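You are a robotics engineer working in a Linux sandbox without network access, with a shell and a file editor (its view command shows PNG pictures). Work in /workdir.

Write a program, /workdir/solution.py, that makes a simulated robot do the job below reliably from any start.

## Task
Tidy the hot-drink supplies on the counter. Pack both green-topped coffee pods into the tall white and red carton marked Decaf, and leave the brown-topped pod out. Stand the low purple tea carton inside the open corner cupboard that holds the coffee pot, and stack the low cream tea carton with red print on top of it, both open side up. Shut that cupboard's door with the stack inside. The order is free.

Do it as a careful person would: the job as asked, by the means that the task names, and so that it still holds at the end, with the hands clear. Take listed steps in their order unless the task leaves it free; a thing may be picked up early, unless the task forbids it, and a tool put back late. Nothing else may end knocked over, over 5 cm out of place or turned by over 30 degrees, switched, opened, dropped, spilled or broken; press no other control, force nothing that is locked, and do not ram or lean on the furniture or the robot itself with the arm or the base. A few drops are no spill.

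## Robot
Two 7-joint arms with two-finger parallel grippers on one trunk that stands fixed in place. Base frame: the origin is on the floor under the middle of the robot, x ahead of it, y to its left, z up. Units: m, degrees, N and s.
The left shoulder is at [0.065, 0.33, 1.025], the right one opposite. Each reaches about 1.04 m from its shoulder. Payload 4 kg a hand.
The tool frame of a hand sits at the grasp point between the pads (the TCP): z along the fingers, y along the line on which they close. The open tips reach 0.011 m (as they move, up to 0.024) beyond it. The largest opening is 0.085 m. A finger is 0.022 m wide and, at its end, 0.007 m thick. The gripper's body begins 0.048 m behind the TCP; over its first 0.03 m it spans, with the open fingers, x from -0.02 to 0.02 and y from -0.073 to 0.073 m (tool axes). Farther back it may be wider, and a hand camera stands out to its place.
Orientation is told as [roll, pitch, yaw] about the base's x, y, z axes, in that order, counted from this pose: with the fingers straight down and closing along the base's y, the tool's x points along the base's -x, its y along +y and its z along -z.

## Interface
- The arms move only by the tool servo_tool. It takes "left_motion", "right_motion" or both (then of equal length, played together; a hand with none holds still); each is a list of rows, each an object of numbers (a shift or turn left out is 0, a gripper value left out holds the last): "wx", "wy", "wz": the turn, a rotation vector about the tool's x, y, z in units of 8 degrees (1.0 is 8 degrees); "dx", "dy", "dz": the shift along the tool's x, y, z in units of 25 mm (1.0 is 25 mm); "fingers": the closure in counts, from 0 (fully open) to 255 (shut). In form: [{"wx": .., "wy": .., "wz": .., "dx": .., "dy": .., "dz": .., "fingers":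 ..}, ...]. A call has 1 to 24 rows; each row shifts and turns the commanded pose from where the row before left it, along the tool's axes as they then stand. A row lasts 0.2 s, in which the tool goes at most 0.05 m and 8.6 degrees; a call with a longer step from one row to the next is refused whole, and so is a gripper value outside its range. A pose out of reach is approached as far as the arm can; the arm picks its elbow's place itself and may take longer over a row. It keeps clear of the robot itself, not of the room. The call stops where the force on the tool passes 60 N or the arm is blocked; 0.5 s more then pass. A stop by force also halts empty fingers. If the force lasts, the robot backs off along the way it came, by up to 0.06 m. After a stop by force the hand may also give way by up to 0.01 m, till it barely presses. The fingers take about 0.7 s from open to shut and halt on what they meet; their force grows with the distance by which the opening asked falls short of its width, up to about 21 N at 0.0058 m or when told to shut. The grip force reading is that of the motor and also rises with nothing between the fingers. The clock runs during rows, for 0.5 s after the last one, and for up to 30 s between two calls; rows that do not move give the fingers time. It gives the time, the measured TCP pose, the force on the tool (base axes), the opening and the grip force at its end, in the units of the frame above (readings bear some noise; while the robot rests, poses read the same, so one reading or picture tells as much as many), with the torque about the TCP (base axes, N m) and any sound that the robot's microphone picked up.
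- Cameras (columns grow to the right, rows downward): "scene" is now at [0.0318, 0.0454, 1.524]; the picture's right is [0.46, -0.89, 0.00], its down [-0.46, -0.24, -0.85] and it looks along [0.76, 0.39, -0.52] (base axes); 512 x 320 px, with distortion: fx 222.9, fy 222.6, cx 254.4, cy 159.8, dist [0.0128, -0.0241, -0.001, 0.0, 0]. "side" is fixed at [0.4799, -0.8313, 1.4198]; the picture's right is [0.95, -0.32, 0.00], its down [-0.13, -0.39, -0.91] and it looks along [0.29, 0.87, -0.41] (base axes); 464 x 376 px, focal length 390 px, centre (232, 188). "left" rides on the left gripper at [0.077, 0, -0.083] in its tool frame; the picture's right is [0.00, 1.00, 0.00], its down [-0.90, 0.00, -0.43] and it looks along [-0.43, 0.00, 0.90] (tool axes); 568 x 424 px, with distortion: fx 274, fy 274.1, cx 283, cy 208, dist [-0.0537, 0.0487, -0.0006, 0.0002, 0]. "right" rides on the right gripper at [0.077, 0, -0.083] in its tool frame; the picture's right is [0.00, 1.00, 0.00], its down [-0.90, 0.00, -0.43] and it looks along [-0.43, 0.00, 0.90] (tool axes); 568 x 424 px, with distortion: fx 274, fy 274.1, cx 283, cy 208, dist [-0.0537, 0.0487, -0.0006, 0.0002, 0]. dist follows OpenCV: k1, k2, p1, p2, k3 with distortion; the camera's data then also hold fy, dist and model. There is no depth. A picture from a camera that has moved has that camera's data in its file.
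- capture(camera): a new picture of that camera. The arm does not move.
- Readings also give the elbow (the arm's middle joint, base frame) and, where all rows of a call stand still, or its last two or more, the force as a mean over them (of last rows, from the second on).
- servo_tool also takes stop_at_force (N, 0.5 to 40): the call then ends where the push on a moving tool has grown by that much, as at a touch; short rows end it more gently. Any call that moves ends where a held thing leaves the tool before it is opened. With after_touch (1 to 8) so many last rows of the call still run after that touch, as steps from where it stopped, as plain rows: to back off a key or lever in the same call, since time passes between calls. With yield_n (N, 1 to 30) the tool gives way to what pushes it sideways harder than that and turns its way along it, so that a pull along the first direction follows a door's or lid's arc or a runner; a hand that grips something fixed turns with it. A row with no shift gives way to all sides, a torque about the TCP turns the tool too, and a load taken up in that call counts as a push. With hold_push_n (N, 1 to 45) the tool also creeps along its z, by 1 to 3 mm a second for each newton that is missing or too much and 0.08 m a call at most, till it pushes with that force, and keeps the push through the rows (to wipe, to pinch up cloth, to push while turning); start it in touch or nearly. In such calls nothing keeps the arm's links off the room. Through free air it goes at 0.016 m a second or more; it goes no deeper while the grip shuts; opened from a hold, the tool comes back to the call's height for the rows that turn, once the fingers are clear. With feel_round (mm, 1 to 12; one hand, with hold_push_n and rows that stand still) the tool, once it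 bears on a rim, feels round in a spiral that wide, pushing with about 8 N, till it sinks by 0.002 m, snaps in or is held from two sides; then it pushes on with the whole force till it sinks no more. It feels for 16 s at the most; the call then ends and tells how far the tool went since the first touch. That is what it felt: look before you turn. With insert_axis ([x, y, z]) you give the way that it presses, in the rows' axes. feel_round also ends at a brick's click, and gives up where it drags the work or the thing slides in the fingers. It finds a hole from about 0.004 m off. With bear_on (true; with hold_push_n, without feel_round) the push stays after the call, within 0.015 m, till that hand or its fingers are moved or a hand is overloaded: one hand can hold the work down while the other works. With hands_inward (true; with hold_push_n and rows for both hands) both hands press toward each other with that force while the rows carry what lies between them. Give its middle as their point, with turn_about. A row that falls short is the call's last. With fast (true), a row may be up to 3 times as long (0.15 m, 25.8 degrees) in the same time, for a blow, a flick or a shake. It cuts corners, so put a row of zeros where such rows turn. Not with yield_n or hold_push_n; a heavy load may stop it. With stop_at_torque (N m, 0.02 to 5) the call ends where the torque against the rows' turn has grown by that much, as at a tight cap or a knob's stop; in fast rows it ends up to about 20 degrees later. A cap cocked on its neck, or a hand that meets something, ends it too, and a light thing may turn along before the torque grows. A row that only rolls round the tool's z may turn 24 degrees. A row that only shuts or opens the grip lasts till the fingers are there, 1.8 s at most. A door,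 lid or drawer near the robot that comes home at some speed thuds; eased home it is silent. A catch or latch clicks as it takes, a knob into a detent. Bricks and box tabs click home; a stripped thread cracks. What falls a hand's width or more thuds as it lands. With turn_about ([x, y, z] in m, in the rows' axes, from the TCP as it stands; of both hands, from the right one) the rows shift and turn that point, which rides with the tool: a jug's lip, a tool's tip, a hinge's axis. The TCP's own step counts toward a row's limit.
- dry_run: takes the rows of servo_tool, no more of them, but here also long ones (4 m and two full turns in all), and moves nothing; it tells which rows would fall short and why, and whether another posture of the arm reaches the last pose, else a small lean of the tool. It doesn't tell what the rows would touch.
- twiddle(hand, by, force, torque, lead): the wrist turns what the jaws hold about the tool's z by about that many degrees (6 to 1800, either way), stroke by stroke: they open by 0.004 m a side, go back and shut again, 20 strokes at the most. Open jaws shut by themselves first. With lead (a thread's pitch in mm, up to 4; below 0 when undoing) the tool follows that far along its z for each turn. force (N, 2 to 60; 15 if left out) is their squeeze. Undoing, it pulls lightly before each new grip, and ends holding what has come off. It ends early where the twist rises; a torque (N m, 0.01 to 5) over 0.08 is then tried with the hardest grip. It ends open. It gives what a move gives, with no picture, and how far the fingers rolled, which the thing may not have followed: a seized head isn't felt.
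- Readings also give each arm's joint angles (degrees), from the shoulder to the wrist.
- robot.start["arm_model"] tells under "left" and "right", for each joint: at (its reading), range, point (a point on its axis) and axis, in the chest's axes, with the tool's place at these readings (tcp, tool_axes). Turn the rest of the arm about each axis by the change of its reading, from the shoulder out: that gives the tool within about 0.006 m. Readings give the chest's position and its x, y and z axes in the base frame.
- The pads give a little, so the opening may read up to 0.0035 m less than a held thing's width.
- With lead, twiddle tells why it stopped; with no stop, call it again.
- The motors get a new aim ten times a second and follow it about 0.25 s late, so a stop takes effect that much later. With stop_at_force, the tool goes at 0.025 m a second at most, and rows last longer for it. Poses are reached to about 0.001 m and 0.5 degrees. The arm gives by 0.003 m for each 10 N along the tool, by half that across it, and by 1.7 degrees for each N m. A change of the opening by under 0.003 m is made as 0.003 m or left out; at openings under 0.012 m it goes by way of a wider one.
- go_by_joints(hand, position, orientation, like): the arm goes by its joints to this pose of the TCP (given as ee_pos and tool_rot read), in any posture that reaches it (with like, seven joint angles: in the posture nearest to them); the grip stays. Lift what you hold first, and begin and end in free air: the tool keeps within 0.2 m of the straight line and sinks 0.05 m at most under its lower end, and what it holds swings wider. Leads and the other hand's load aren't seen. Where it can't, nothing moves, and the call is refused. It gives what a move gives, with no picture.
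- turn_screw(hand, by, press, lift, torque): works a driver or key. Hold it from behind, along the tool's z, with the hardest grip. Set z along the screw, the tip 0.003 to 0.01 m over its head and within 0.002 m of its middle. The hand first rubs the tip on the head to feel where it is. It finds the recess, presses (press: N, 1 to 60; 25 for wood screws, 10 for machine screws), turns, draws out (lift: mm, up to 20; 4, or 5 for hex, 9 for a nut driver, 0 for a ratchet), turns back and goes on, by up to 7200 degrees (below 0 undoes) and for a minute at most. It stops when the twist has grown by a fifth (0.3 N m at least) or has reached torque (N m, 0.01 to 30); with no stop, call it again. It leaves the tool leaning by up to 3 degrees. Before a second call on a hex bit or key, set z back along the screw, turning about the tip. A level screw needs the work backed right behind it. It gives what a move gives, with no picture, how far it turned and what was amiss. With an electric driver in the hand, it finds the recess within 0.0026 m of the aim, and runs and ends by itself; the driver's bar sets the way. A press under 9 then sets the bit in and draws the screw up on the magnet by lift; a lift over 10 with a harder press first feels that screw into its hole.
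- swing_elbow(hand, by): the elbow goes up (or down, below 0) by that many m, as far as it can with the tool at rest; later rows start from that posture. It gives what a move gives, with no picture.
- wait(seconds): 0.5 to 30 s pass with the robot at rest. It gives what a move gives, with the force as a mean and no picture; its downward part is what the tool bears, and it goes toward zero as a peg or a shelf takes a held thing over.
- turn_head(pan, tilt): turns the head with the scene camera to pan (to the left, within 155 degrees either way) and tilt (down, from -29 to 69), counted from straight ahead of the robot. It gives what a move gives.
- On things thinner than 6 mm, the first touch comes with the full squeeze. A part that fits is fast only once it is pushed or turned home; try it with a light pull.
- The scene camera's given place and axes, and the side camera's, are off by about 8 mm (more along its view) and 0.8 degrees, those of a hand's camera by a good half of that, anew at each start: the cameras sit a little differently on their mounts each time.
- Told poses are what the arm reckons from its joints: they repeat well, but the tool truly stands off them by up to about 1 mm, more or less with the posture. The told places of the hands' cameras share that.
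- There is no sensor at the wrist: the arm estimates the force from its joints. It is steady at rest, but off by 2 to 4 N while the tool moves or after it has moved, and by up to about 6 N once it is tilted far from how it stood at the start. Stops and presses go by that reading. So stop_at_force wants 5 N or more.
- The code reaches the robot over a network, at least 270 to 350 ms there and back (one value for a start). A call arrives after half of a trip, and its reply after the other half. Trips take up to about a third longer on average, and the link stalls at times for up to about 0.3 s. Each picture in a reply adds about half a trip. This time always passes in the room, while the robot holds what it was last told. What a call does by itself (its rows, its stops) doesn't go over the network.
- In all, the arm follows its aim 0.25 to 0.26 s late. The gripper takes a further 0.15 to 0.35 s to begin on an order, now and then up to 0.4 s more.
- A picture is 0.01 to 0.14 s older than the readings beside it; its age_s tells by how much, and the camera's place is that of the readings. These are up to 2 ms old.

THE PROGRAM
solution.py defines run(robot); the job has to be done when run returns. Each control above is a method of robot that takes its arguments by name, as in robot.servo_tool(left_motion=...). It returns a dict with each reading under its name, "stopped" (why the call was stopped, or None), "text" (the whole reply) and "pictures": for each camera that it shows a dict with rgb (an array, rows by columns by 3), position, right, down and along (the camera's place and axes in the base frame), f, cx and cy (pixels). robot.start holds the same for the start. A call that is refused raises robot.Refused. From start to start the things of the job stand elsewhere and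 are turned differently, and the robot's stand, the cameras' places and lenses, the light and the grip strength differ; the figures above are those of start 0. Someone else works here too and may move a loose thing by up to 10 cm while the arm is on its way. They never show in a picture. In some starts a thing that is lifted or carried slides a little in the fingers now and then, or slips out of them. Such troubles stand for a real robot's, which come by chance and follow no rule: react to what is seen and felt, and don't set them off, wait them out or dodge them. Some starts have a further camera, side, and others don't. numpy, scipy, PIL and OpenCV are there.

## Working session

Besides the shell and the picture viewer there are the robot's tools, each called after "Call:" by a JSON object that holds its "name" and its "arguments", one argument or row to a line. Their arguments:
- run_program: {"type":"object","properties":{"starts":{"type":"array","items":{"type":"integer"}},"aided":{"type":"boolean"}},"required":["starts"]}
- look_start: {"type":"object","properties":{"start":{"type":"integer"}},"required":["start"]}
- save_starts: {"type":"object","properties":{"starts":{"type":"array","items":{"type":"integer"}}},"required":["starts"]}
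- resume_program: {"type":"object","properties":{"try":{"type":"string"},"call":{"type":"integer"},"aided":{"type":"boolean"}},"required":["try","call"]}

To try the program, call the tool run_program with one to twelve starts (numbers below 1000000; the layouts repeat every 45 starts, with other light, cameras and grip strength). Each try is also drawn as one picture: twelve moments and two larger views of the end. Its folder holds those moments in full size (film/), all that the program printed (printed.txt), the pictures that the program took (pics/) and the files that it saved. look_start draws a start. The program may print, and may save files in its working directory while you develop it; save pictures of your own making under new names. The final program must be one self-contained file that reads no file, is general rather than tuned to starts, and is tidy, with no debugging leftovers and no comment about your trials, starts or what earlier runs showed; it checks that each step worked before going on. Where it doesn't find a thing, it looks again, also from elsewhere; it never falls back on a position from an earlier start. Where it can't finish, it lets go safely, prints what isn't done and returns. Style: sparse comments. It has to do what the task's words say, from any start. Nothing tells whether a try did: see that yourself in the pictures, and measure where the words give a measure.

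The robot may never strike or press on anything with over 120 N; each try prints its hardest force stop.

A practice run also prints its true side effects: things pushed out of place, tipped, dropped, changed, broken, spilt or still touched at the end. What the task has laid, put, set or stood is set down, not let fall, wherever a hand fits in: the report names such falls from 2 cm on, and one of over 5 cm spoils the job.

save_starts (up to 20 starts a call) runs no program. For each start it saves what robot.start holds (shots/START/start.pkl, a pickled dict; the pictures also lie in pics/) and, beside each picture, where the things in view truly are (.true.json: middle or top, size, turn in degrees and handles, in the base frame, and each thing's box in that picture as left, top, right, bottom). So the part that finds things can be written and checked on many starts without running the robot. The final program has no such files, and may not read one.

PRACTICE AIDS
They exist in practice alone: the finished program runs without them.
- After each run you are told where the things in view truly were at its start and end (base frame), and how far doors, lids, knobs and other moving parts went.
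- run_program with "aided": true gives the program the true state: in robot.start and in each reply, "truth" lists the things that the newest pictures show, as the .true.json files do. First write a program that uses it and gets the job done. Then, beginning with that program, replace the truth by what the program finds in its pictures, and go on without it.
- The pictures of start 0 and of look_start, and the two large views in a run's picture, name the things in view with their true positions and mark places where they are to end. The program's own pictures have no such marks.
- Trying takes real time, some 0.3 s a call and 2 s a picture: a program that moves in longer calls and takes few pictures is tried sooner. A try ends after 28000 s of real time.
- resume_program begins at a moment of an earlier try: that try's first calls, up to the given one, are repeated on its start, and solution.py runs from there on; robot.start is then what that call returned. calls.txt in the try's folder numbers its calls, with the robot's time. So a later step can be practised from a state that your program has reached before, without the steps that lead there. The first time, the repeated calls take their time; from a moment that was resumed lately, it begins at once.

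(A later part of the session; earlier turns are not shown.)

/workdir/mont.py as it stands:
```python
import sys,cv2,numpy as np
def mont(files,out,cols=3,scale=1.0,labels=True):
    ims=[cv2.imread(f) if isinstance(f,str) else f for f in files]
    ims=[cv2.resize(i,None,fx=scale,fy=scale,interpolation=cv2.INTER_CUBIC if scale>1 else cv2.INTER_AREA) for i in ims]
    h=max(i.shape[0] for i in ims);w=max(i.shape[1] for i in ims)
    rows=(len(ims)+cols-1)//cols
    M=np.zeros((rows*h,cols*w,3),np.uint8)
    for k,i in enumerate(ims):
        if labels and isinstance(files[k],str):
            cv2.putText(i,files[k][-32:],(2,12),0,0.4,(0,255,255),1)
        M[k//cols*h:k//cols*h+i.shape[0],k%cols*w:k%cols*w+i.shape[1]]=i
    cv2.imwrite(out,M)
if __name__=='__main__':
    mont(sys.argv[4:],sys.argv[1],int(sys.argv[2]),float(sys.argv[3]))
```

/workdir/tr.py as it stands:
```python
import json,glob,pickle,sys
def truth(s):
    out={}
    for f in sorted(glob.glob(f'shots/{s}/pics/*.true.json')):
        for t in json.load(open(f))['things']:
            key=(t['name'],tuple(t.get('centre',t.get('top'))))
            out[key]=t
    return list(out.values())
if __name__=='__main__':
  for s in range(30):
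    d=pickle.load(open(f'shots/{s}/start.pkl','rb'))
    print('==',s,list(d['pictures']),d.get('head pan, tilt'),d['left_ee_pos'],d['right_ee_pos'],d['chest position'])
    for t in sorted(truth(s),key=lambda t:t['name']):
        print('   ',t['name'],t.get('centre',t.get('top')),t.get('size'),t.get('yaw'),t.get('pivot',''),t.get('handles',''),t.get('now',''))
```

```bash
cd /workdir; python3 -c "
from tr import *
import numpy as np
np.set_printoptions(precision=2,suppress=True,linewidth=200)
for s in range(50):
    d=pickle.load(open(f'shots/{s}/start.pkl','rb'))
    T=truth(s)
    g=[t for t in T if t['name']=='appliance garage']
    p=d['pictures']
    print(s,g[0]['top'][:2] if g else None,g[0]['yaw'] if g else None,'H' if 'head pan, tilt' in d else '-',p['scene']['position'],p['scene']['along'],int(p['scene']['f']),p['side']['position'] if 'side' in p else None,np.round(d['left_joint angles']).astype(int),np.round(d['right_joint angles']).astype(int))
"
```

```text
0 [0.807, 0.824] -45.0 H [0.03 0.05 1.52] [ 0.76  0.39 -0.52] 222 [ 0.48 -0.83  1.42] [ 89  -9  52  77   8 108 145] [ 33  12  -7  58   2 109 141]
1 [0.757, 0.724] -45.0 - [0.35 0.2  2.19] [ 0.22 -0.05 -0.97] 382 [ 0.65 -0.78  1.35] [ 28  -3   2  75   0 108 155] [ 42  17   0  51   0 111 138]
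2 [0.807, 0.775] -45.0 - [0.34 0.05 2.19] [ 0.29  0.09 -0.95] 408 [ 0.28 -0.7   1.54] [ 92 -13  51  79  10 109 142] [ 43  19   0  49   0 112 137]
3 [0.757, 0.724] -45.0 - [ 0.35 -0.12  2.27] [ 0.19  0.1  -0.98] 366 [ 0.29 -0.91  1.5 ] [ 31   7  -3  65   0 108 146] [ 36  13  -4  58   1 110 141]
4 [0.757, 0.775] -45.0 H [0.02 0.05 1.51] [ 0.67  0.4  -0.63] 253 [ 0.31 -0.74  1.39] [ 40  -5  33  73   3 112 175] [ 44  21   0  46   0 113 136]
5 [0.807, 0.775] -45.0 H [0.03 0.04 1.51] [ 0.68  0.34 -0.65] 223 [ 0.57 -0.92  1.57] [ 49  -5  22  77   2 108 153] [ -19   28   21   36  -11  118 -147]
6 [0.757, 0.824] -45.0 - [0.38 0.11 2.22] [ 0.14  0.06 -0.99] 410 [ 0.42 -0.79  1.3 ] [ 42  -3  34  75   2 108 173] [ 45  22   0  44   0 114 135]
7 [0.757, 0.724] -45.0 - [0.32 0.17 2.09] [ 0.18  0.04 -0.98] 418 [ 0.15 -0.87  1.55] [ 69  -7  38  78   5 108 150] [ 41  20  -4  47   2 113 135]
8 [0.757, 0.724] -45.0 - [0.36 0.18 2.17] [ 0.17 -0.03 -0.98] 427 [ 0.18 -1.01  1.49] [ 67  -6  37  77   4 108 150] [ 38  14  -2  56   0 110 140]
9 [0.757, 0.774] -45.0 - [0.33 0.24 2.27] [ 0.22 -0.06 -0.97] 383 [ 0.48 -1.22  1.31] [ 31   0   3  72   0 108 152] [ 40  16  -1  54   0 110 140]
10 [0.757, 0.825] -45.0 - [ 0.65 -0.03  2.22] [-0.09  0.12 -0.99] 260 [ 0.19 -1.03  1.66] [108 -26  59  77  25 115 140] [ 43  20   0  48   0 112 137]
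11 [0.757, 0.775] -45.0 - [0.43 0.25 2.26] [ 0.03 -0.08 -1.  ] 290 [ 0.26 -0.48  1.89] [ 70  -9  37  79   6 108 149] [ 45  22   0  44   0 114 135]
12 [0.757, 0.774] -45.0 - [0.26 0.09 2.19] [ 0.23  0.05 -0.97] 427 [ 0.32 -0.75  1.48] [ 73  -6  59  75   6 108 168] [ 46  21   3  46  -1 113 136]
13 [0.757, 0.774] -45.0 - [0.42 0.22 2.16] [ 0.13 -0.02 -0.99] 427 [ 0.5  -0.68  1.33] [ 67 -10  34  80   6 109 149] [ 46  24  -1  42   0 115 134]
14 [0.757, 0.775] -45.0 - [0.2  0.45 2.12] [ 0.28 -0.12 -0.95] 347 [ 0.47 -0.62  1.47] [ -53   -8  -38   78   -6  109 -167] [ 43  20   0  48   0 112 137]
15 [0.757, 0.774] -45.0 - [0.2  0.16 2.12] [ 0.31  0.06 -0.95] 427 [ 0.36 -0.66  1.43] [ 86 -20  54  74  18 118 154] [ 41  21  -5  46   2 113 134]
16 [0.757, 0.774] -45.0 - [ 0.33 -0.06  2.16] [ 0.19  0.12 -0.98] 323 [ 0.43 -0.77  1.47] [ 66  -5  36  76   3 108 151] [ 38  14  -2  56   0 110 140]
17 [0.757, 0.825] -45.0 H [0.02 0.05 1.5 ] [ 0.6   0.4  -0.69] 245 [ 0.27 -0.79  1.38] [ -53   -8  -40   77   -5  108 -168] [ 43  19   0  49   0 112 137]
18 [0.757, 0.774] -45.0 H [0.03 0.04 1.52] [ 0.76  0.38 -0.53] 222 [ 0.37 -1.15  1.56] [110 -23  66  75  23 113 143] [ 39  15  -2  55   0 110 140]
19 [0.807, 0.824] -45.0 - [0.39 0.18 2.06] [ 0.18  0.15 -0.97] 365 [ 0.64 -0.45  1.51] [ -88  -20  -42   81  -14  113 -137] [ 49  28   0  34   0 118 131]
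20 [0.807, 0.774] -45.0 - [0.29 0.1  2.14] [ 0.3   0.13 -0.94] 427 [ 0.42 -0.68  1.46] [ 85 -10  48  78   8 108 145] [ 39  16  -2  53   1 111 139]
21 [0.807, 0.824] -45.0 - [0.39 0.35 2.09] [ 0.22 -0.04 -0.97] 409 [ 0.47 -0.45  1.44] [ -10   -1    9   74    0  108 -161] [ 46  24   0  42   0 115 134]
22 [0.757, 0.824] -45.0 H [0.02 0.05 1.51] [ 0.65  0.45 -0.62] 252 [ 0.33 -0.98  1.5 ] [ 68 -13  50  79  11 109 165] [ 46  24   0  42   0 114 134]
23 [0.757, 0.774] -45.0 - [0.35 0.53 2.12] [ 0.22 -0.26 -0.94] 326 [ 0.36 -0.87  1.64] [ 90 -25  51  80  21 115 147] [ 46  23   2  43  -1 114 135]
24 [1.047, -0.022] -90.0 H [ 0.04 -0.02  1.52] [ 0.79 -0.15 -0.6 ] 235 [-0.01 -0.99  1.42] [ 49  28   2  35  -1 117 132] [ -76  -18  -35   82  -11  112 -142]
25 [0.807, 0.824] -45.0 - [0.29 0.45 2.19] [ 0.31 -0.14 -0.94] 427 [ 0.41 -0.68  1.36] [ -68  -12  -45   78   -9  110 -160] [ 49  28   1  34   0 118 132]
26 [0.757, 0.724] -45.0 - [0.27 0.3  2.18] [ 0.28 -0.11 -0.95] 427 [ 0.31 -0.76  1.29] [ 77  -7  61  75   7 108 167] [ 39  15  -1  54   0 110 140]
27 [1.047, -0.022] -90.0 H [ 0.03 -0.02  1.51] [ 0.75 -0.16 -0.64] 262 [-0.28 -0.84  1.41] [ 49  21  10  46  -4 113 138] [ 93 -19  59  71  18 118 153]
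28 [0.757, 0.775] -45.0 H [0.03 0.05 1.52] [ 0.71  0.42 -0.57] 256 [ 0.44 -0.72  1.52] [ 49  -7  22  78   3 108 153] [ 40  15   0  55   0 110 140]
29 [0.757, 0.774] -45.0 - [0.19 0.34 2.14] [ 0.36 -0.14 -0.92] 417 [ 0.64 -0.68  1.45] [ 35  -3  28  75   2 108 173] [ 40  16  -1  53   0 111 139]
30 [0.757, 0.774] -45.0 H [0.02 0.05 1.51] [ 0.65  0.44 -0.62] 262 [ 0.54 -0.66  1.42] [ 55  -9  26  80   4 108 152] [ 41  22  -6  45   2 113 134]
31 [0.807, 0.774] -45.0 H [0.02 0.06 1.52] [ 0.69  0.49 -0.53] 277 [ 0.75 -0.63  1.42] [117 -30  60  75  29 117 134] [ 50  27   4  37  -2 116 134]
32 [0.757, 0.774] -45.0 H [0.03 0.04 1.52] [ 0.74  0.36 -0.57] 229 [ 0.34 -0.77  1.53] [ 80  -7  47  73   6 112 149] [ 36  14  -4  57   1 110 141]
33 [0.757, 0.774] -45.0 H [0.02 0.05 1.51] [ 0.64  0.37 -0.67] 245 [ 0.39 -1.09  1.64] [105 -27  57  78  25 116 140] [ 41  17   0  52   0 111 139]
34 [0.757, 0.825] -45.0 - [0.45 0.24 2.23] [ 0.14 -0.04 -0.99] 358 [ 0.24 -0.67  1.34] [ 71 -10  38  79   6 108 148] [ 42  17   0  51   0 111 138]
35 [0.757, 0.724] -45.0 - [ 0.46 -0.07  2.23] [ 0.16  0.15 -0.97] 401 [ 0.33 -0.88  1.33] [ 37  -1  10  73   0 108 153] [ 35  10  -1  61   0 109 144]
36 [0.807, 0.775] -45.0 - [0.41 0.16 2.11] [ 0.22  0.12 -0.97] 427 [ 0.31 -0.91  1.51] [ 48  -9  39  79   6 108 172] [ 45  22   1  45   0 113 136]
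37 [0.807, 0.724] -45.0 - [0.35 0.18 2.17] [ 0.24 -0.06 -0.97] 408 [ 0.08 -0.66  1.27] [ 36  -3  10  75   1 108 154] [ 30  12  -8  55   2 114 142]
38 [0.757, 0.724] -45.0 H [0.03 0.04 1.51] [ 0.67  0.34 -0.66] 237 [ 0.38 -0.84  1.48] [ 24  -1  -2  74   0 108 154] [ 40  18  -2  45   0 117 139]
39 [0.757, 0.824] -45.0 - [0.5  0.04 2.25] [ 0.05  0.05 -1.  ] 277 [ 0.47 -0.77  1.51] [ -93  -20  -51   79  -17  113 -143] [ 46  24   0  42   0 114 134]
40 [0.807, 0.824] -45.0 H [0.02 0.05 1.51] [ 0.66  0.39 -0.65] 221 [ 0.67 -0.91  1.45] [118 -30  60  75  29 118 133] [  14    8   45   66   -6  108 -151]
41 [0.807, 0.824] -45.0 - [0.46 0.03 2.2 ] [ 0.1   0.09 -0.99] 294 [ 0.4  -1.08  1.53] [ 66 -12  50  79  10 109 166] [ 43  20   0  48   0 112 137]
42 [0.757, 0.774] -45.0 - [ 0.28 -0.09  2.21] [ 0.29  0.16 -0.94] 383 [ 0.45 -0.88  1.43] [ 29   0   1  72   0 108 152] [ 42  18   1  51   0 112 138]
43 [0.757, 0.774] -45.0 - [0.32 0.14 2.29] [ 0.17 -0.05 -0.98] 383 [-0.   -0.77  1.38] [ 64 -10  32  80   5 108 150] [ 38  15  -2  55   0 110 140]
44 [0.757, 0.774] -45.0 - [0.33 0.14 2.1 ] [ 0.27  0.13 -0.95] 427 [ 0.26 -0.96  1.4 ] [ 72 -13  36  74   9 116 147] [ 43  20  -1  48   0 112 136]
45 [0.807, 0.824] -45.0 - [0.22 0.54 2.23] [ 0.31 -0.2  -0.93] 306 [ 0.57 -0.8   1.55] [ 40  -7  15  79   2 108 155] [ 43  21  -2  46   0 113 136]
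46 [0.757, 0.725] -45.0 - [0.24 0.29 2.16] [ 0.36 -0.11 -0.93] 427 [ 0.65 -0.75  1.44] [ 50  -8  22  79   3 108 153] [ 43  20   0  48   0 112 137]
47 [0.807, 0.774] -45.0 - [0.27 0.15 2.19] [ 0.31 -0.02 -0.95] 420 [ 0.23 -1.43  1.76] [ 80  -6  48  76   4 108 149] [ 40  16  -1  53   0 111 139]
48 [0.757, 0.724] -45.0 - [0.44 0.08 2.33] [ 0.13 -0.01 -0.99] 420 [ 0.61 -1.34  1.4 ] [ 24   5  -8  68   1 108 148] [ 32   9  -4  63   0 108 145]
49 [0.757, 0.774] -45.0 - [0.35 0.17 2.23] [ 0.23  0.03 -0.97] 427 [ 0.05 -0.63  1.41] [ 52  -5  25  71   2 113 154] [ 46  25  -1  40   0 115 133]
```

```bash
cd /workdir; cat > kin.py <<'E'
import numpy as np
from scipy.spatial.transform import Rotation as Rot
R0=np.diag([-1.,1.,-1.])
def tool_R(rpy): return Rot.from_euler('xyz',rpy,degrees=True).as_matrix()@R0
def rpy_of(R): return Rot.from_matrix(R@R0.T).as_euler('xyz',degrees=True)
class Arm:
    def __init__(s,start,side):
        m=start['arm_model'][side]
        C=np.array(start['chest axes']).T; o=np.array(start['chest position'])
        s.at=np.radians(m['at']); s.lim=np.radians(m['range'])
        s.pt=np.array(m['point'])@C.T+o; s.ax=np.array(m['axis'])@C.T
        s.ax/=np.linalg.norm(s.ax,axis=1)[:,None]
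        s.tcp=C@np.array(m['tcp'])+o; s.R=C@np.array(m['tool_axes']).T
    def fk(s,q):
        R=np.eye(3);t=np.zeros(3);P=[];A=[]
        for i in range(7):
            P.append(R@s.pt[i]+t);A.append(R@s.ax[i])
            r=Rot.from_rotvec(s.ax[i]*(q[i]-s.at[i])).as_matrix()
            t=t+R@(s.pt[i]-r@s.pt[i]);R=R@r
        return R@s.tcp+t,R@s.R,np.array(P),np.array(A)
E
python3 -c "
from kin import *
import pickle
np.set_printoptions(precision=4,suppress=True,linewidth=200)
d=pickle.load(open('shots/0/start.pkl','rb'));e=pickle.load(open('shots/5/start.pkl','rb'))
for side in ('left','right'):
    a=Arm(d,side)
    p,R,P,A=a.fk(np.zeros(7));print(p,R,P,A,sep='\n')
    p,R,P,A=a.fk(np.radians(e[side+'_joint angles']));print(p,e[side+'_ee_pos'],rpy_of(R),e[side+'_tool_rot'],P[3],e[side+'_elbow'])
"
python3 - <<'E'
import cv2,numpy as np
from mont import mont
ims=[cv2.imread('shots/2/pics/000_side.png')[190:340,150:420],cv2.imread('shots/27/pics/000_side.png')[150:300,170:440],cv2.imread('shots/0/pics/000_right.png')[260:410,150:420],cv2.imread('shots/27/pics/000_side.png')[20:170,120:390]]
mont(ims,'v/a.png',2,2.5)
E
```

```text
[0.06   0.3286 2.0694]
[[-1.     -0.0004  0.0001]
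 [ 0.0004 -1.     -0.0001]
 [ 0.0001 -0.0001  1.    ]]
[[0.0599 0.3301 0.8964]
 [0.0598 0.3355 1.0248]
 [0.0599 0.3418 1.2352]
 [0.0599 0.3354 1.4456]
 [0.0599 0.329  1.654 ]
 [0.06   0.3289 1.7599]
 [0.06   0.3287 1.9273]]
[[ 0.      0.     -1.    ]
 [ 0.0002  1.      0.    ]
 [ 0.0001  0.      1.    ]
 [ 0.0002  1.      0.0001]
 [ 0.0001 -0.0001  1.    ]
 [ 0.0004  1.      0.0001]
 [ 0.0001 -0.0001  1.    ]]
[0.3052 0.2202 1.231 ] [0.3053, 0.2199, 1.2309] [0.0547 0.0511 0.0208] [0.0, 0.1, 0.1] [0.0412 0.3603 1.4441] [0.0411, 0.3599, 1.4441]
[ 0.0597 -0.3285  2.0694]
[[-1.     -0.0003 -0.    ]
 [ 0.0003 -1.      0.0001]
 [-0.      0.0001  1.    ]]
[[ 0.0597 -0.3299  0.8964]
 [ 0.0597 -0.3353  1.0248]
 [ 0.0597 -0.3416  1.2352]
 [ 0.0597 -0.3353  1.4456]
 [ 0.0597 -0.3289  1.654 ]
 [ 0.0597 -0.3287  1.7599]
 [ 0.0596 -0.3286  1.9274]]
[[ 0.      0.      1.    ]
 [ 0.0002  1.      0.    ]
 [ 0.      0.     -1.    ]
 [ 0.0002  1.      0.    ]
 [ 0.      0.     -1.    ]
 [ 0.0003  1.      0.    ]
 [ 0.     -0.0001 -1.    ]]
[ 0.4825 -0.5468  1.2308] [0.4832, -0.5468, 1.2309] [ 0.0193 -0.0112 -0.0288] [0.0, -0.1, 0.0] [ 0.2446 -0.4001  1.3963] [0.245, -0.3999, 1.396]
```

View /workdir/v/a.png

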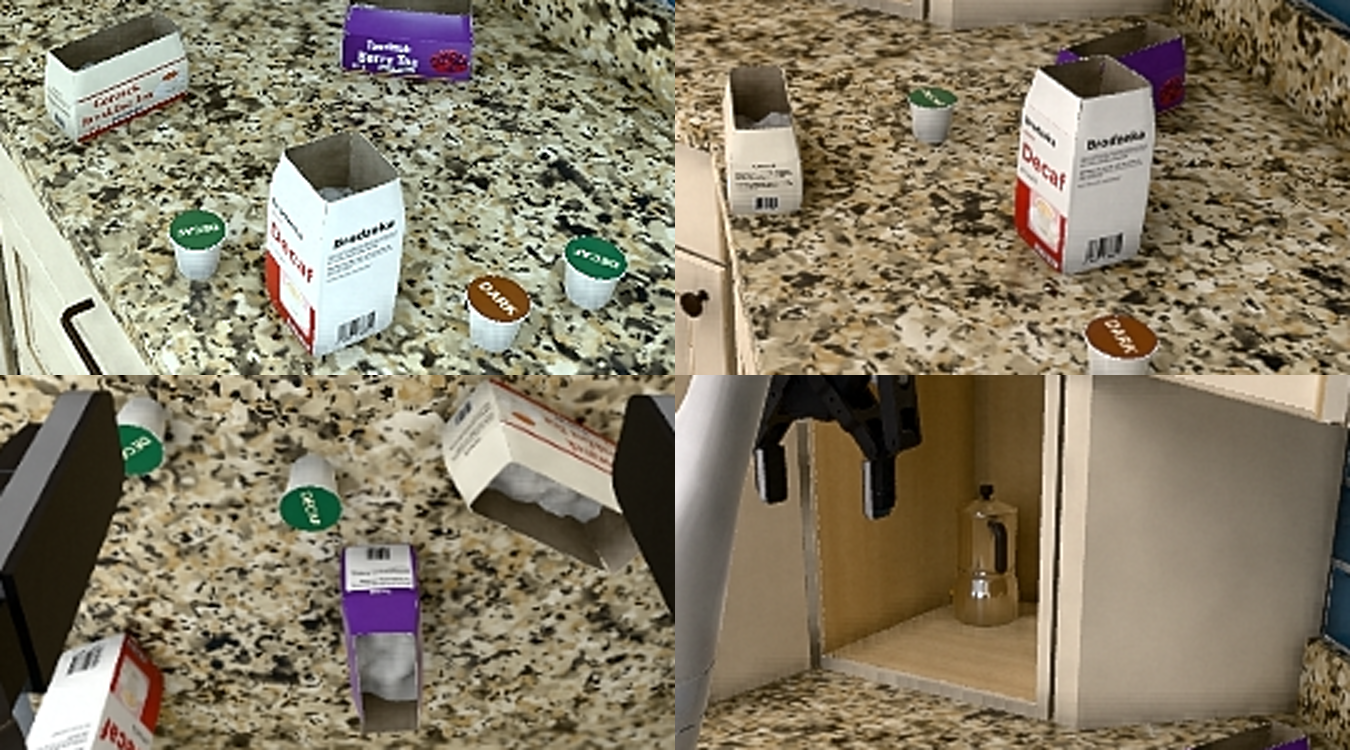

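```bash
cd /workdir; cat > base0.py <<'E'
import numpy as np, pickle, time
from scipy.spatial.transform import Rotation as Rot
np.set_printoptions(precision=4,suppress=True,linewidth=200)
R0=np.diag([-1.,1.,-1.])
def tool_R(rpy): return Rot.from_euler('xyz',rpy,degrees=True).as_matrix()@R0
def rpy_of(R): return Rot.from_matrix(R@R0.T).as_euler('xyz',degrees=True)
def aim(head,pitch,roll=0):
    h,p=np.radians([head,pitch])
    z=np.array([np.cos(h)*np.cos(p),np.sin(h)*np.cos(p),-np.sin(p)])
    y=np.array([np.sin(h),-np.cos(h),0.])
    return np.c_[np.cross(y,z),y,z]@Rot.from_euler('z',roll,degrees=True).as_matrix()
def skew(v): return np.array([[0,-v[2],v[1]],[v[2],0,-v[0]],[-v[1],v[0],0]])
class Arm:
    def __init__(s,start,side):
        m=start['arm_model'][side]
        C=np.array(start['chest axes']).T; o=np.array(start['chest position'])
        s.at=np.radians(m['at']); s.lim=np.radians(m['range'])
        s.pt=np.array(m['point'])@C.T+o; s.ax=np.array(m['axis'])@C.T
        s.ax/=np.linalg.norm(s.ax,axis=1)[:,None]
        s.tcp=C@np.array(m['tcp'])+o; s.R=C@np.array(m['tool_axes']).T
        s.K=np.array([skew(a) for a in s.ax]); s.K2=s.K@s.K
    def fk(s,q):
        q=np.atleast_2d(q);n=len(q)
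        R=np.tile(np.eye(3),(n,1,1));t=np.zeros((n,3));P=np.empty((n,7,3));A=np.empty((n,7,3))
        d=q-s.at;S=np.sin(d);C=1-np.cos(d)
        for i in range(7):
            P[:,i]=R@s.pt[i]+t;A[:,i]=R@s.ax[i]
            R=R@(np.eye(3)+S[:,i,None,None]*s.K[i]+C[:,i,None,None]*s.K2[i])
            t=P[:,i]-R@s.pt[i]
        return R@s.tcp+t,R@s.R,P,A
    def ik(s,p,R,q,iters=60,margin=0.05):
        q=np.atleast_2d(q).copy()
        for it in range(iters):
            tp,tR,P,A=s.fk(q)
            e=np.c_[p-tp,0.3*Rot.from_matrix(R@tR.transpose(0,2,1)).as_rotvec()]
            J=np.concatenate([np.cross(A,tp[:,None]-P),0.3*A],2).transpose(0,2,1)
            dq=(J.transpose(0,2,1)@np.linalg.solve(J@J.transpose(0,2,1)+4e-4*np.eye(6),e[...,None]))[...,0]
            dq*=np.minimum(1,0.35/(np.abs(dq).max(1,keepdims=True)+1e-9))
            q=np.clip(q+dq,s.lim[:,0]+margin,s.lim[:,1]-margin)
        return q,np.linalg.norm(e,axis=1)
class Bot:
    def __init__(s,robot):
        s.r=robot;s.s=robot.start;s.log=[]
        s.arm={h:Arm(robot.start,h) for h in('left','right')} if 'arm_model' in robot.start else None
    def note(s,tag,r):
        s.s={**s.s,**r};s.log.append((tag,{k:v for k,v in r.items()}))
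        return r
    def pose(s,h): return np.array(s.s[h+'_ee_pos']),tool_R(s.s[h+'_tool_rot'])
    def q(s,h): return np.radians(s.s[h+'_joint angles'])
    def show(s,h,tag=''):
        print(tag,'t',s.s['t'],s.s[h+'_ee_pos'],s.s[h+'_tool_rot'],'q',s.s[h+'_joint angles'],'el',s.s[h+'_elbow'],'F',s.s[h+'_force'],'op',s.s[h+'_opening'],s.s[h+'_finger_force'],s.s['stopped'],list(s.log[-1][1].get('pictures',{})))
    def line(s,h,p,R=None,step=0.03,turn=6,fingers=None,**kw):
        p0,R0_=s.pose(h);R=R0_ if R is None else R;p=np.array(p,float)
        w=Rot.from_matrix(R0_.T@R).as_rotvec()
        n=max(1,int(np.ceil(max(np.linalg.norm(p-p0)/step,np.degrees(np.linalg.norm(w))/turn))))
        rows=[]
        for i in range(n):
            Ri=R0_@Rot.from_rotvec(w*i/n).as_matrix()
            d=Ri.T@(p-p0)/n/0.025;v=np.degrees(w/n)/8
            rows.append(dict(dx=d[0],dy=d[1],dz=d[2],wx=v[0],wy=v[1],wz=v[2]))
            if fingers is not None: rows[-1]['fingers']=fingers
        rows=[{k:float(v) for k,v in r.items()} for r in rows]
        for i in range(0,n,24):
            r=s.note('line',s.r.servo_tool(**{h+'_motion':rows[i:i+24]},**kw))
            if r['stopped']: break
        s.show(h,'line');print('   err',s.pose(h)[0]-p,np.degrees(Rot.from_matrix(s.pose(h)[1]@R.T).as_rotvec()))
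        return r
    def joints(s,h,p,R,like=None):
        kw={} if like is None else dict(like=[float(v) for v in np.degrees(like)])
        r=s.note('joints',s.r.go_by_joints(hand=h,position=[float(v) for v in p],orientation=[float(v) for v in rpy_of(R)],**kw))
        s.show(h,'joints');return r
    def grip(s,h,c,n=1):
        r=s.note('grip',s.r.servo_tool(**{h+'_motion':[dict(fingers=c)]*n}));s.show(h,'grip');return r
    def cap(s,c): return s.note('cap',s.r.capture(camera=c))['pictures'][c]
    def save(s): pickle.dump(s.log,open('log.pkl','wb'))
E
cat > ex1.py <<'E'
def run(robot):
    b=Bot(robot)
    try:
        h='left'
        R=aim(10,60);p=[0.42,0.25,1.22]
        q,e=b.arm[h].ik(np.array(p),R,np.radians([20,10,0,80,0,60,0]));print(np.degrees(q),e)
        r=b.joints(h,p,R,q[0]);print(r['text'])
        b.cap(h);b.cap('side');b.cap('scene')
        r=b.line(h,[0.45,0.35,1.2],aim(45,30));print(r['text'])
        r=b.line(h,[0.42,0.40,1.15],aim(45,0))
        r=b.line(h,[0.55,0.55,1.12],aim(45,5))
        r=b.line(h,[0.60,0.45,1.15],aim(70,10))
        r=b.line(h,[0.52,0.30,1.2],aim(80,10))
        r=b.line(h,[0.52,0.30,1.25],aim(60,-25))
        r=b.line(h,[0.52,0.20,1.25],aim(10,-15))
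        r=b.line(h,[0.55,0.20,1.15],aim(0,20))
        h='right'
        R=aim(0,70);p=[0.45,-0.25,1.22]
        q,e=b.arm[h].ik(np.array(p),R,np.radians([10,10,0,80,0,60,0]));print(np.degrees(q),e)
        r=b.joints(h,p,R,q[0]);b.cap(h);b.cap('side');b.cap('scene')
        b.line(h,[0.55,-0.25,1.15],aim(0,30))
        b.line(h,[0.55,-0.35,1.25],aim(0,-15))
        b.line(h,[0.62,-0.12,1.05],aim(20,40))
        b.line(h,[0.85,-0.3,1.13],aim(0,45))
        b.cap('side')
    finally: b.save()
E
cat base0.py ex1.py > solution.py
```

```text
(no output)
```

Call:
{"name": "run_program", "arguments": {
  "starts": [0],
  "aided": true
}}

```text
start 0: the program ran to its end; ended at 57 s after 21 calls; force stops 0; side effects: none; picture: runs/005_start0/film.png
truly, at the start (base frame, m): decaf coffee pod middle [0.687, -0.118, 0.91], turned 13.0 degrees; coffee pod box middle [0.941, -0.315, 0.965], turned 25.0 degrees; decaf coffee pod middle [0.631, -0.248, 0.91], turned -51.0 degrees; tea box middle [0.838, -0.057, 0.929], turned -175.0 degrees; appliance garage top [0.807, 0.824, 0.91], turned -45.0 degrees; tea box middle [0.653, 0.056, 0.929], turned -121.0 degrees; appliance garage door middle [0.388, 0.685, 1.098], turned to 95.0 degrees (shut 0.0, open 95.0)
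truly, at the end (base frame, m): decaf coffee pod middle [0.687, -0.118, 0.91], turned 13.0 degrees; coffee pod box middle [0.941, -0.315, 0.965], turned 25.0 degrees; decaf coffee pod middle [0.631, -0.248, 0.91], turned -51.0 degrees; tea box middle [0.838, -0.057, 0.929], turned -175.0 degrees; appliance garage top [0.807, 0.824, 0.91], turned -45.0 degrees; tea box middle [0.653, 0.056, 0.929], turned -121.0 degrees; appliance garage door middle [0.388, 0.685, 1.098], turned to 95.0 degrees (shut 0.0, open 95.0); dark roast coffee pod middle [0.758, -0.372, 0.91], turned -90.0 degrees
truly, parts that move: appliance garage door turns from 0 (shut) to 95 (open) degrees: 95 at the start, 95 to 95 on the way, 95 at the end; microwave start button slides from 0 (shut) to 2 (open) mm: -0 at the start, -0 to -0 on the way, -0 at the end; microwave stop button slides from 0 (shut) to 2 (open) mm: -0 at the start, -0 to -0 on the way, -0 at the end; microwave time dial turns from 0 (shut) to 330 (open) degrees: 0 at the start, 0 to 0 on the way, 0 at the end; corner cabinet drawer slides from 0 (shut) to 380 (open) mm: 0 at the start, 0 to 0 on the way, 0 at the end; gas range front left knob turns from 0 (shut) to 160 (open) degrees: 0 at the start, 0 to 0 on the way, 0 at the end; utensil cabinet top drawer slides from 0 (shut) to 390 (open) mm: 0 at the start, 0 to 0 on the way, 0 at the end
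18.4, -8.9, 134.7, 129.7, 68.9, -157.6] el [0.1901, 0.354, 1.424] F [-3.7, 0.7, 1.3] op 0.0852 0.0 None []
   err [-0.0001  0.001  -0.0008] [ 0.0775 -0.2069  0.304 ]
line t 20.7 [0.5998, 0.4489, 1.1502] [-1.7, 79.5, -111.9] q [12.3, 30.8, -12.8, 95.2, 84.9, 90.4, -125.6] el [0.271, 0.29, 1.387] F [-3.7, 0.4, 0.1] op 0.0852 0.0 None []
   err [-0.0002 -0.0011  0.0002] [-0.3587  0.4613 -0.2271]
line t 22.8 [0.5192, 0.3001, 1.1993] [1.7, 80.2, -98.5] q [41.3, 33.6, 3.9, 79.3, 67.0, 110.2, -119.3] el [0.2389, 0.18, 1.3748] F [-4.1, -0.5, 0.4] op 0.0852 0.1 None []
   err [-0.0008  0.0001 -0.0007] [ 0.1504 -0.3206 -0.1747]
line t 25.2 [0.5208, 0.2998, 1.2494] [-179.7, 65.1, 60.5] q [56.0, 35.3, 22.7, 110.2, 91.9, 103.8, -140.6] el [0.202, 0.1301, 1.3669] F [-5.1, 0.9, 1.5] op 0.0852 0.0 None []
   err [ 0.0008 -0.0002 -0.0006] [-0.024   0.1595  0.228 ]
line t 27.9 [0.5196, 0.2003, 1.2498] [-179.9, 74.7, 10.3] q [59.4, 11.4, 13.7, 137.6, 125.3, 85.0, -155.7] el [0.1079, 0.26, 1.4371] F [-2.7, -0.5, 4.7] op 0.0852 0.1 None []
   err [-0.0004  0.0003 -0.0002] [ 0.0786 -0.2907  0.2035]
line t 30.2 [0.5501, 0.2, 1.1505] [0.1, 69.7, 179.9] q [50.9, -2.6, 17.6, 129.0, 110.5, 33.5, -126.1] el [0.054, 0.347, 1.4451] F [-1.6, 1.2, 1.6] op 0.0852 0.1 None []
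   err [0.0001 0.     0.0005] [-0.0342  0.3    -0.1939]
[[ 15.8477  -1.6461   0.3906  79.6246   5.28    82.7199 -15.225 ]] [0.]
joints t 39.1 [0.4502, -0.2503, 1.2205] [0.0, 20.0, -179.9] q [21.1, -1.8, 5.5, 79.7, 5.4, 82.8, -15.2] el [0.0501, -0.3399, 1.445] F [0.4, -2.6, 1.6] op 0.0852 0.1 None []
line t 43.5 [0.5499, -0.2497, 1.1499] [0.2, 60.1, -179.7] q [-10.7, -6.4, -26.7, 121.8, 67.0, 13.3, -76.8] el [0.01, -0.327, 1.443] F [-0.2, -7.5, -0.9] op 0.0852 0.1 None []
   err [-0.0001  0.0003 -0.0001] [-0.0996 -0.1003  0.1267]
line t 48.8 [0.5503, -0.3505, 1.2497] [179.6, 75.1, -0.5] q [-59.7, 12.5, -60.4, 144.1, 2.6, -75.1, 10.0] el [0.0959, -0.4082, 1.4371] F [0.4, -6.2, -2.9] op 0.0852 0.0 None []
   err [ 0.0003 -0.0005 -0.0003] [-0.1028  0.1004 -0.1135]
line t 53.1 [0.6196, -0.1195, 1.051] [-0.5, 50.2, -160.4] q [44.3, 15.2, 29.3, 112.1, -63.8, 9.0, 60.2] el [0.145, -0.255, 1.4301] F [-1.5, -4.2, -3.0] op 0.0852 0.1 None []
   err [-0.0004  0.0005  0.001 ] [ 0.3695 -0.0795 -0.0164]
line t 56.2 [0.8508, -0.3006, 1.1288] [0.3, 44.8, -179.9] q [24.3, 43.4, 52.7, 54.8, -47.7, 51.7, 20.9] el [0.3301, -0.217, 1.3268] F [0.0, -5.3, -1.7] op 0.0852 0.0 None []
   err [ 0.0008 -0.0006 -0.0012] [-0.2127  0.1998 -0.1118]
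```

```bash
cd /workdir; ls runs/005_start0 runs/005_start0/pics runs/005_start0/film| tr '\n' ' '; head -c 3500 runs/005_start0/printed.txt; cat runs/005_start0/calls.txt | cut -c1-150; python3 mont.py v/a.png 3 1 $(ls runs/005_start0/pics/*left.png | tail -n 9)
```

```text
runs/005_start0: calls.txt film film.png log.pkl pics printed.txt solution.py  runs/005_start0/film: 00_0s.png 01_10s.png 02_12s.png 03_12s.png 04_19s.png 05_25s.png 06_39s.png 07_41s.png 08_49s.png 09_49s.png 10_56s.png 11_57s.png  runs/005_start0/pics: 000_left.json 000_left.png 000_right.json 000_right.png 000_scene.json 000_scene.png 000_side.json 000_side.png 003_left.json 003_left.png 004_side.json 004_side.png 005_scene.json 005_scene.png 018_right.json 018_right.png 019_side.json 019_side.png 020_scene.json 020_scene.png 027_side.json 027_side.png [[ 25.8688 -10.5055  -0.7642  91.404   17.8659  74.9808 -37.6145]] [0.]
joints t 10.1 [0.4202, 0.2498, 1.2197] [0.0, 29.9, -169.9] q [25.8, -10.4, -0.9, 91.3, 17.8, 75.1, -37.7] el [-0.006, 0.3679, 1.439] F [-1.4, 2.7, 0.8] op 0.0852 0.1 None []
t: 10.1
left_ee_pos: [0.4202, 0.2498, 1.2197]
left_tool_rot: [0.0, 29.9, -169.9]
left_force: [-1.4, 2.7, 0.8]
left_moment: [-0.38, -0.37, -0.28]
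left_opening: 0.0852
left_finger_force: 0.1
left_joint angles: [25.8, -10.4, -0.9, 91.3, 17.8, 75.1, -37.7]
left_elbow: [-0.006, 0.3679, 1.439]
right_ee_pos: [0.364, -0.0938, 1.2314]
right_tool_rot: [0.0, 0.0, 0.1]
right_force: [0.6, -0.4, 0.5]
right_moment: [-0.13, 0.26, -0.06]
right_opening: 0.0852
right_finger_force: 0.0
right_joint angles: [32.9, 12.3, -6.7, 58.3, 1.5, 109.4, 141.0]
right_elbow: [0.1379, -0.286, 1.4359]
chest position: [-0.0002, 0.0001, 1.0248]
chest axes: [[1.0, 0.0, 0.0], [0.0, 1.0, 0.0], [0.0, 0.0, 1.0]]
head pan, tilt: [27.3, 31.3]
line t 14.4 [0.4501, 0.3503, 1.2002] [0.5, 60.2, -135.0] q [17.2, -5.5, -20.3, 111.6, 60.8, 74.6, -100.6] el [0.0211, 0.348, 1.4429] F [-2.5, 1.5, 3.6] op 0.0852 0.1 None []
   err [0.0001 0.0003 0.0002] [-0.0348 -0.3177 -0.4334]
t: 14.4
left_ee_pos: [0.4501, 0.3503, 1.2002]
left_tool_rot: [0.5, 60.2, -135.0]
left_force: [-2.5, 1.5, 3.6]
left_moment: [-0.39, -0.13, -0.35]
left_opening: 0.0852
left_finger_force: 0.1
left_joint angles: [17.2, -5.5, -20.3, 111.6, 60.8, 74.6, -100.6]
left_elbow: [0.0211, 0.348, 1.4429]
right_ee_pos: [0.3641, -0.0939, 1.2314]
right_tool_rot: [0.0, 0.0, 0.0]
right_force: [0.8, -0.4, 0.9]
right_moment: [-0.13, 0.32, -0.09]
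right_opening: 0.0852
right_finger_force: 0.1
right_joint angles: [32.9, 12.3, -6.7, 58.3, 1.5, 109.4, 141.0]
right_elbow: [0.1379, -0.286, 1.4359]
left joints allow a turn about the tool's z of: [270.0, -70.0]
chest position: [-0.0001, 0.0001, 1.0248]
chest axes: [[1.0, 0.0, -0.0001], [0.0, 1.0, 0.0], [0.0001, 0.0, 1.0]]
head pan, tilt: [27.3, 31.3]
line t 16.3 [0.4191, 0.3997, 1.1508] [-68.8, 89.7, 156.3] q [23.2, 12.5, -26.9, 144.6, 88.0, 96.9, -155.8] el [0.144, 0.301, 1.4361] F [-3.7, 0.0, 2.4] op 0.0852 0.0 None []
   err [-0.0009 -0.0003  0.0008] [0.1208 0.2746 0.1   ]
line t 18.7 [0.5499, 0.551, 1.1192] [1.1, 85.2, -133.6] q [-7.9, 18.4, -8.9, 134.7, 129.7, 68.9, -157.6] el [0.1901, 0.354, 1.424] F [-3.7, 0.7, 1.3] op 0.0852 0.0 None []
   err [-0.0001  0.001  -0.0008] [ 0.0775 -0.2069  0.304 ]
line t 20.7 [0.5998, 0.4489, 1.1502] [-1.7, 79.5, -111.9] q [12.3, 30.8, -12.8, 95.2, 84.9, 90.4, -125.6] el [0.271, 0.29, 1.387] F [-3.7, 0.4, 0.1] op 0.0852 0.0 None []
   err [-0.0002 -0.0011  0.0002] [-0.3587  0.4613 -0.2271]
line t 22.8 [0.5192, 0.3001, 1.1993] [1.7, 80.2, -98.5] q [41.3, 33.6, 3.9, 79.3, 67.0, 110.2, -119.3] el [0.2389, 0.18, 1.3748] F [-4.1, -0.5, 0.4] op 0.0852 0.1 None []
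   err [-0.0008  0.0001 -0.0007] [ 0.1504 -0.3206 -0.1747]
line t 25.2 [0.5208, 0.2998, 1.2494] [-179.7, 65.1, 60.5] q [56.0, 35.3, 22.7, 110.2, 91.9, 103.8, -140.6] el [0.202, 0.1301, 1.3669] F [-5.1, 0.9, 1.5] op 0.0852 0.0 None []
   err [ 0.0008 -0.0002 -0.0006] [-0.024   0.1595  0.228 ]
line t 27.9 [0.5196, 0.2003, 1.2498] [-179.9, 74.7, 10.3] q [59.4, 11.4, 13.7, 137.6, 125.3, 85.0, -155.7] el [0.1079, 0.26, 1.4371] F [-2.7, -0.5, 4.7] op 0.0852 0.1 None []
   err [-0.0004  0.0003 -0.0002] [ 0.0786 -0.2907  0.2035]
line t 30.2 [0.5501, 0.2, 1.1505] [0.1, 69.7, 179.9] q [50.9, -2.6, 17.6, 129.0, 110.5, 33.5, -126.1] el [0.054, 0.347, 1.4451] F [-1.6, 1.2, 1.6]1 10.1 s go_by_joints
2 10.5 s capture
3 11.1 s capture
4 11.6 s capture
5 14.4 s servo_tool
6 16.3 s servo_tool
7 18.7 s servo_tool
8 20.7 s servo_tool
9 22.8 s servo_tool
10 25.2 s servo_tool
11 27.9 s servo_tool
12 30.2 s servo_tool
13 39.1 s go_by_joints
14 39.4 s capture
15 40.0 s capture
16 40.6 s capture
17 43.5 s servo_tool
18 48.8 s servo_tool
19 53.1 s servo_tool
20 56.2 s servo_tool
21 56.6 s capture
```

View /workdir/runs/005_start0/film.png

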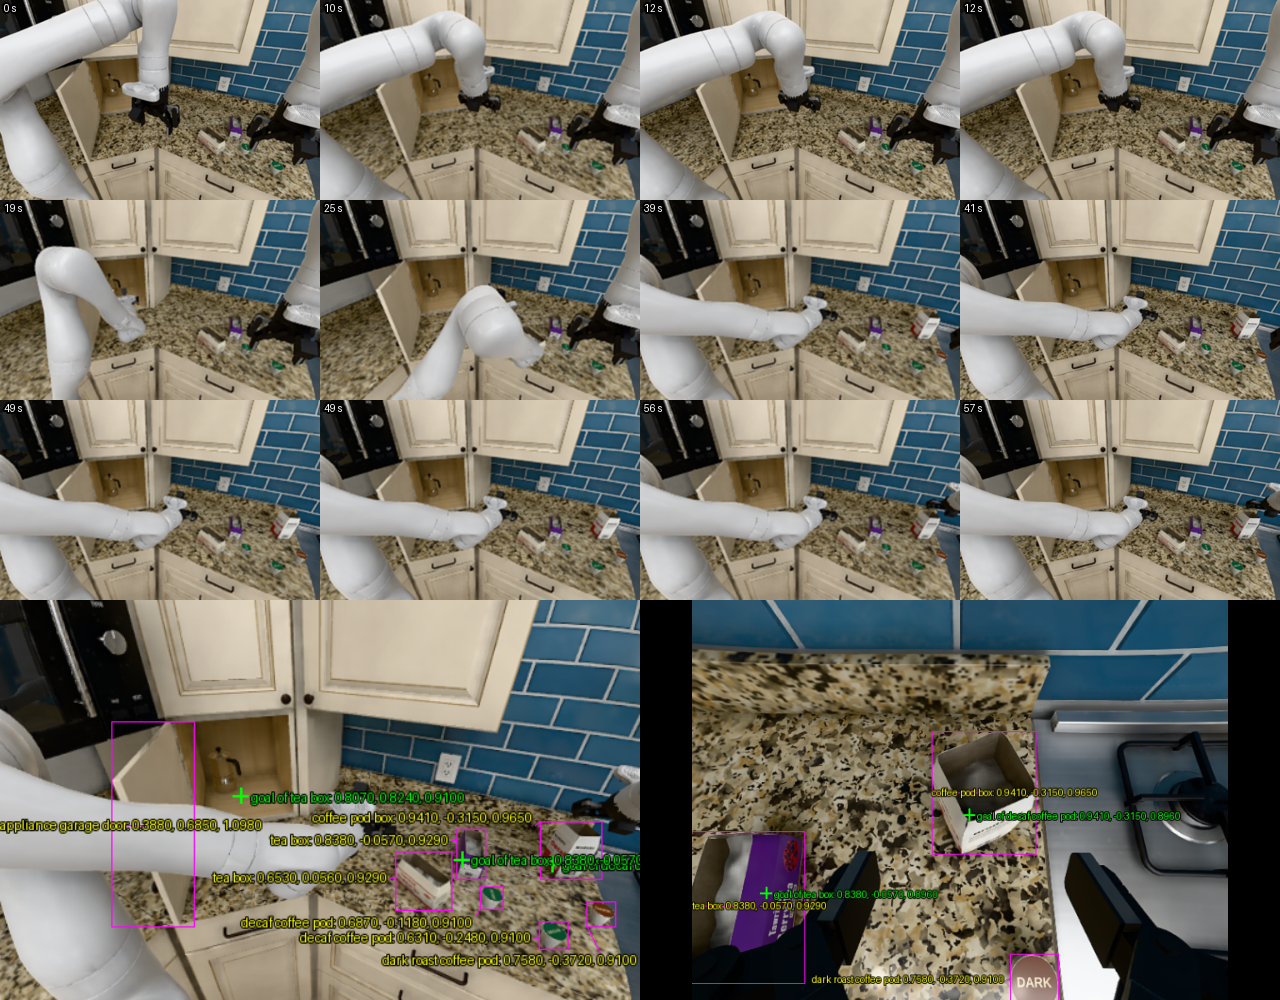

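```bash
cd /workdir; cat > ex1.py <<'E'
def run(robot):
    b=Bot(robot)
    Bot.show=lambda *a:None
    import io,contextlib
    try:
      with contextlib.redirect_stdout(io.StringIO()):
        h='left'
        R=aim(10,60);p=[0.42,0.25,1.22]
        q,e=b.arm[h].ik(np.array(p),R,np.radians([20,10,0,80,0,60,0]))
        r=b.joints(h,p,R,q[0]);b.cap(h)
        for p,R in [([0.45,0.35,1.2],aim(45,30)),([0.42,0.40,1.15],aim(45,0)),([0.55,0.55,1.12],aim(45,5)),([0.66,0.66,1.1],aim(45,10)),([0.60,0.45,1.15],aim(70,10)),([0.52,0.30,1.2],aim(80,10)),([0.52,0.30,1.25],aim(60,-25)),([0.52,0.20,1.25],aim(10,-15)),([0.55,0.20,1.15],aim(0,20)),([0.6,0.12,1.05],aim(-40,45)),([0.6,0.2,1.1],aim(-70,45)),([0.4,0.3,1.25],aim(30,70))]:
            b.line(h,p,R);b.cap(h)
        h='right'
        R=aim(0,70);p=[0.45,-0.25,1.22]
        q,e=b.arm[h].ik(np.array(p),R,np.radians([10,10,0,80,0,60,0]))
        r=b.joints(h,p,R,q[0]);b.cap(h)
        for p,R in [([0.55,-0.25,1.15],aim(0,30)),([0.55,-0.35,1.25],aim(0,-15)),([0.55,-0.05,1.25],aim(50,-5)),([0.62,-0.12,1.05],aim(20,40)),([0.75,-0.07,1.02],aim(5,45)),([0.85,-0.3,1.13],aim(0,45)),([0.9,-0.315,1.08],aim(0,50))]:
            b.line(h,p,R);b.cap(h)
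    finally: b.save()
E
cat base0.py ex1.py > solution.py
```

```text
(no output)
```

Call:
{"name": "run_program", "arguments": {
  "starts": [0],
  "aided": true
}}

```text
start 0: the program ran to its end; ended at 84 s after 42 calls; force stops 0; side effects: none; picture: runs/006_start0/film.png
truly, at the start (base frame, m): decaf coffee pod middle [0.687, -0.118, 0.91], turned 13.0 degrees; coffee pod box middle [0.941, -0.315, 0.965], turned 25.0 degrees; decaf coffee pod middle [0.631, -0.248, 0.91], turned -51.0 degrees; tea box middle [0.838, -0.057, 0.929], turned -175.0 degrees; appliance garage top [0.807, 0.824, 0.91], turned -45.0 degrees; tea box middle [0.653, 0.056, 0.929], turned -121.0 degrees; appliance garage door middle [0.388, 0.685, 1.098], turned to 95.0 degrees (shut 0.0, open 95.0)
truly, at the end (base frame, m): decaf coffee pod middle [0.687, -0.118, 0.91], turned 13.0 degrees; coffee pod box middle [0.941, -0.315, 0.965], turned 25.0 degrees; decaf coffee pod middle [0.631, -0.248, 0.91], turned -51.0 degrees; tea box middle [0.838, -0.057, 0.929], turned -175.0 degrees; appliance garage top [0.807, 0.824, 0.91], turned -45.0 degrees; tea box middle [0.653, 0.056, 0.929], turned -121.0 degrees; appliance garage door middle [0.388, 0.685, 1.098], turned to 95.0 degrees (shut 0.0, open 95.0); dark roast coffee pod middle [0.758, -0.372, 0.91], turned -90.0 degrees; microwave start button middle [0.376, 0.647, 1.385], slid to -0.0 (shut 0.0, open 0.002); microwave stop button middle [0.332, 0.647, 1.385], slid to -0.0 (shut 0.0, open 0.002); microwave time dial middle [0.354, 0.638, 1.507], turned to 0.0 degrees (shut 0.0, open 330.0)
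truly, parts that move: appliance garage door turns from 0 (shut) to 95 (open) degrees: 95 at the start, 94.9 to 95 on the way, 95 at the end; microwave start button slides from 0 (shut) to 2 (open) mm: -0 at the start, -0 to -0 on the way, -0 at the end; microwave stop button slides from 0 (shut) to 2 (open) mm: -0 at the start, -0 to -0 on the way, -0 at the end; microwave time dial turns from 0 (shut) to 330 (open) degrees: 0 at the start, 0 to 0 on the way, 0 at the end; corner cabinet drawer slides from 0 (shut) to 380 (open) mm: 0 at the start, 0 to 0 on the way, 0 at the end; utensil cabinet top drawer slides from 0 (shut) to 390 (open) mm: 0 at the start, 0 to 0 on the way, 0 at the end; gas range front left knob turns from 0 (shut) to 160 (open) degrees: 0 at the start, 0 to 0 on the way, 0 at the end
```

```bash
cd /workdir; python3 mont.py v/a.png 3 1 $(ls runs/006_start0/pics/*left.png | sed -n 3,11p);python3 mont.py v/b.png 3 1 $(ls runs/006_start0/pics/*left.png | sed -n 12p) $(ls runs/006_start0/pics/*right.png | sed -n 2,9p)
```

```text
(no output)
```

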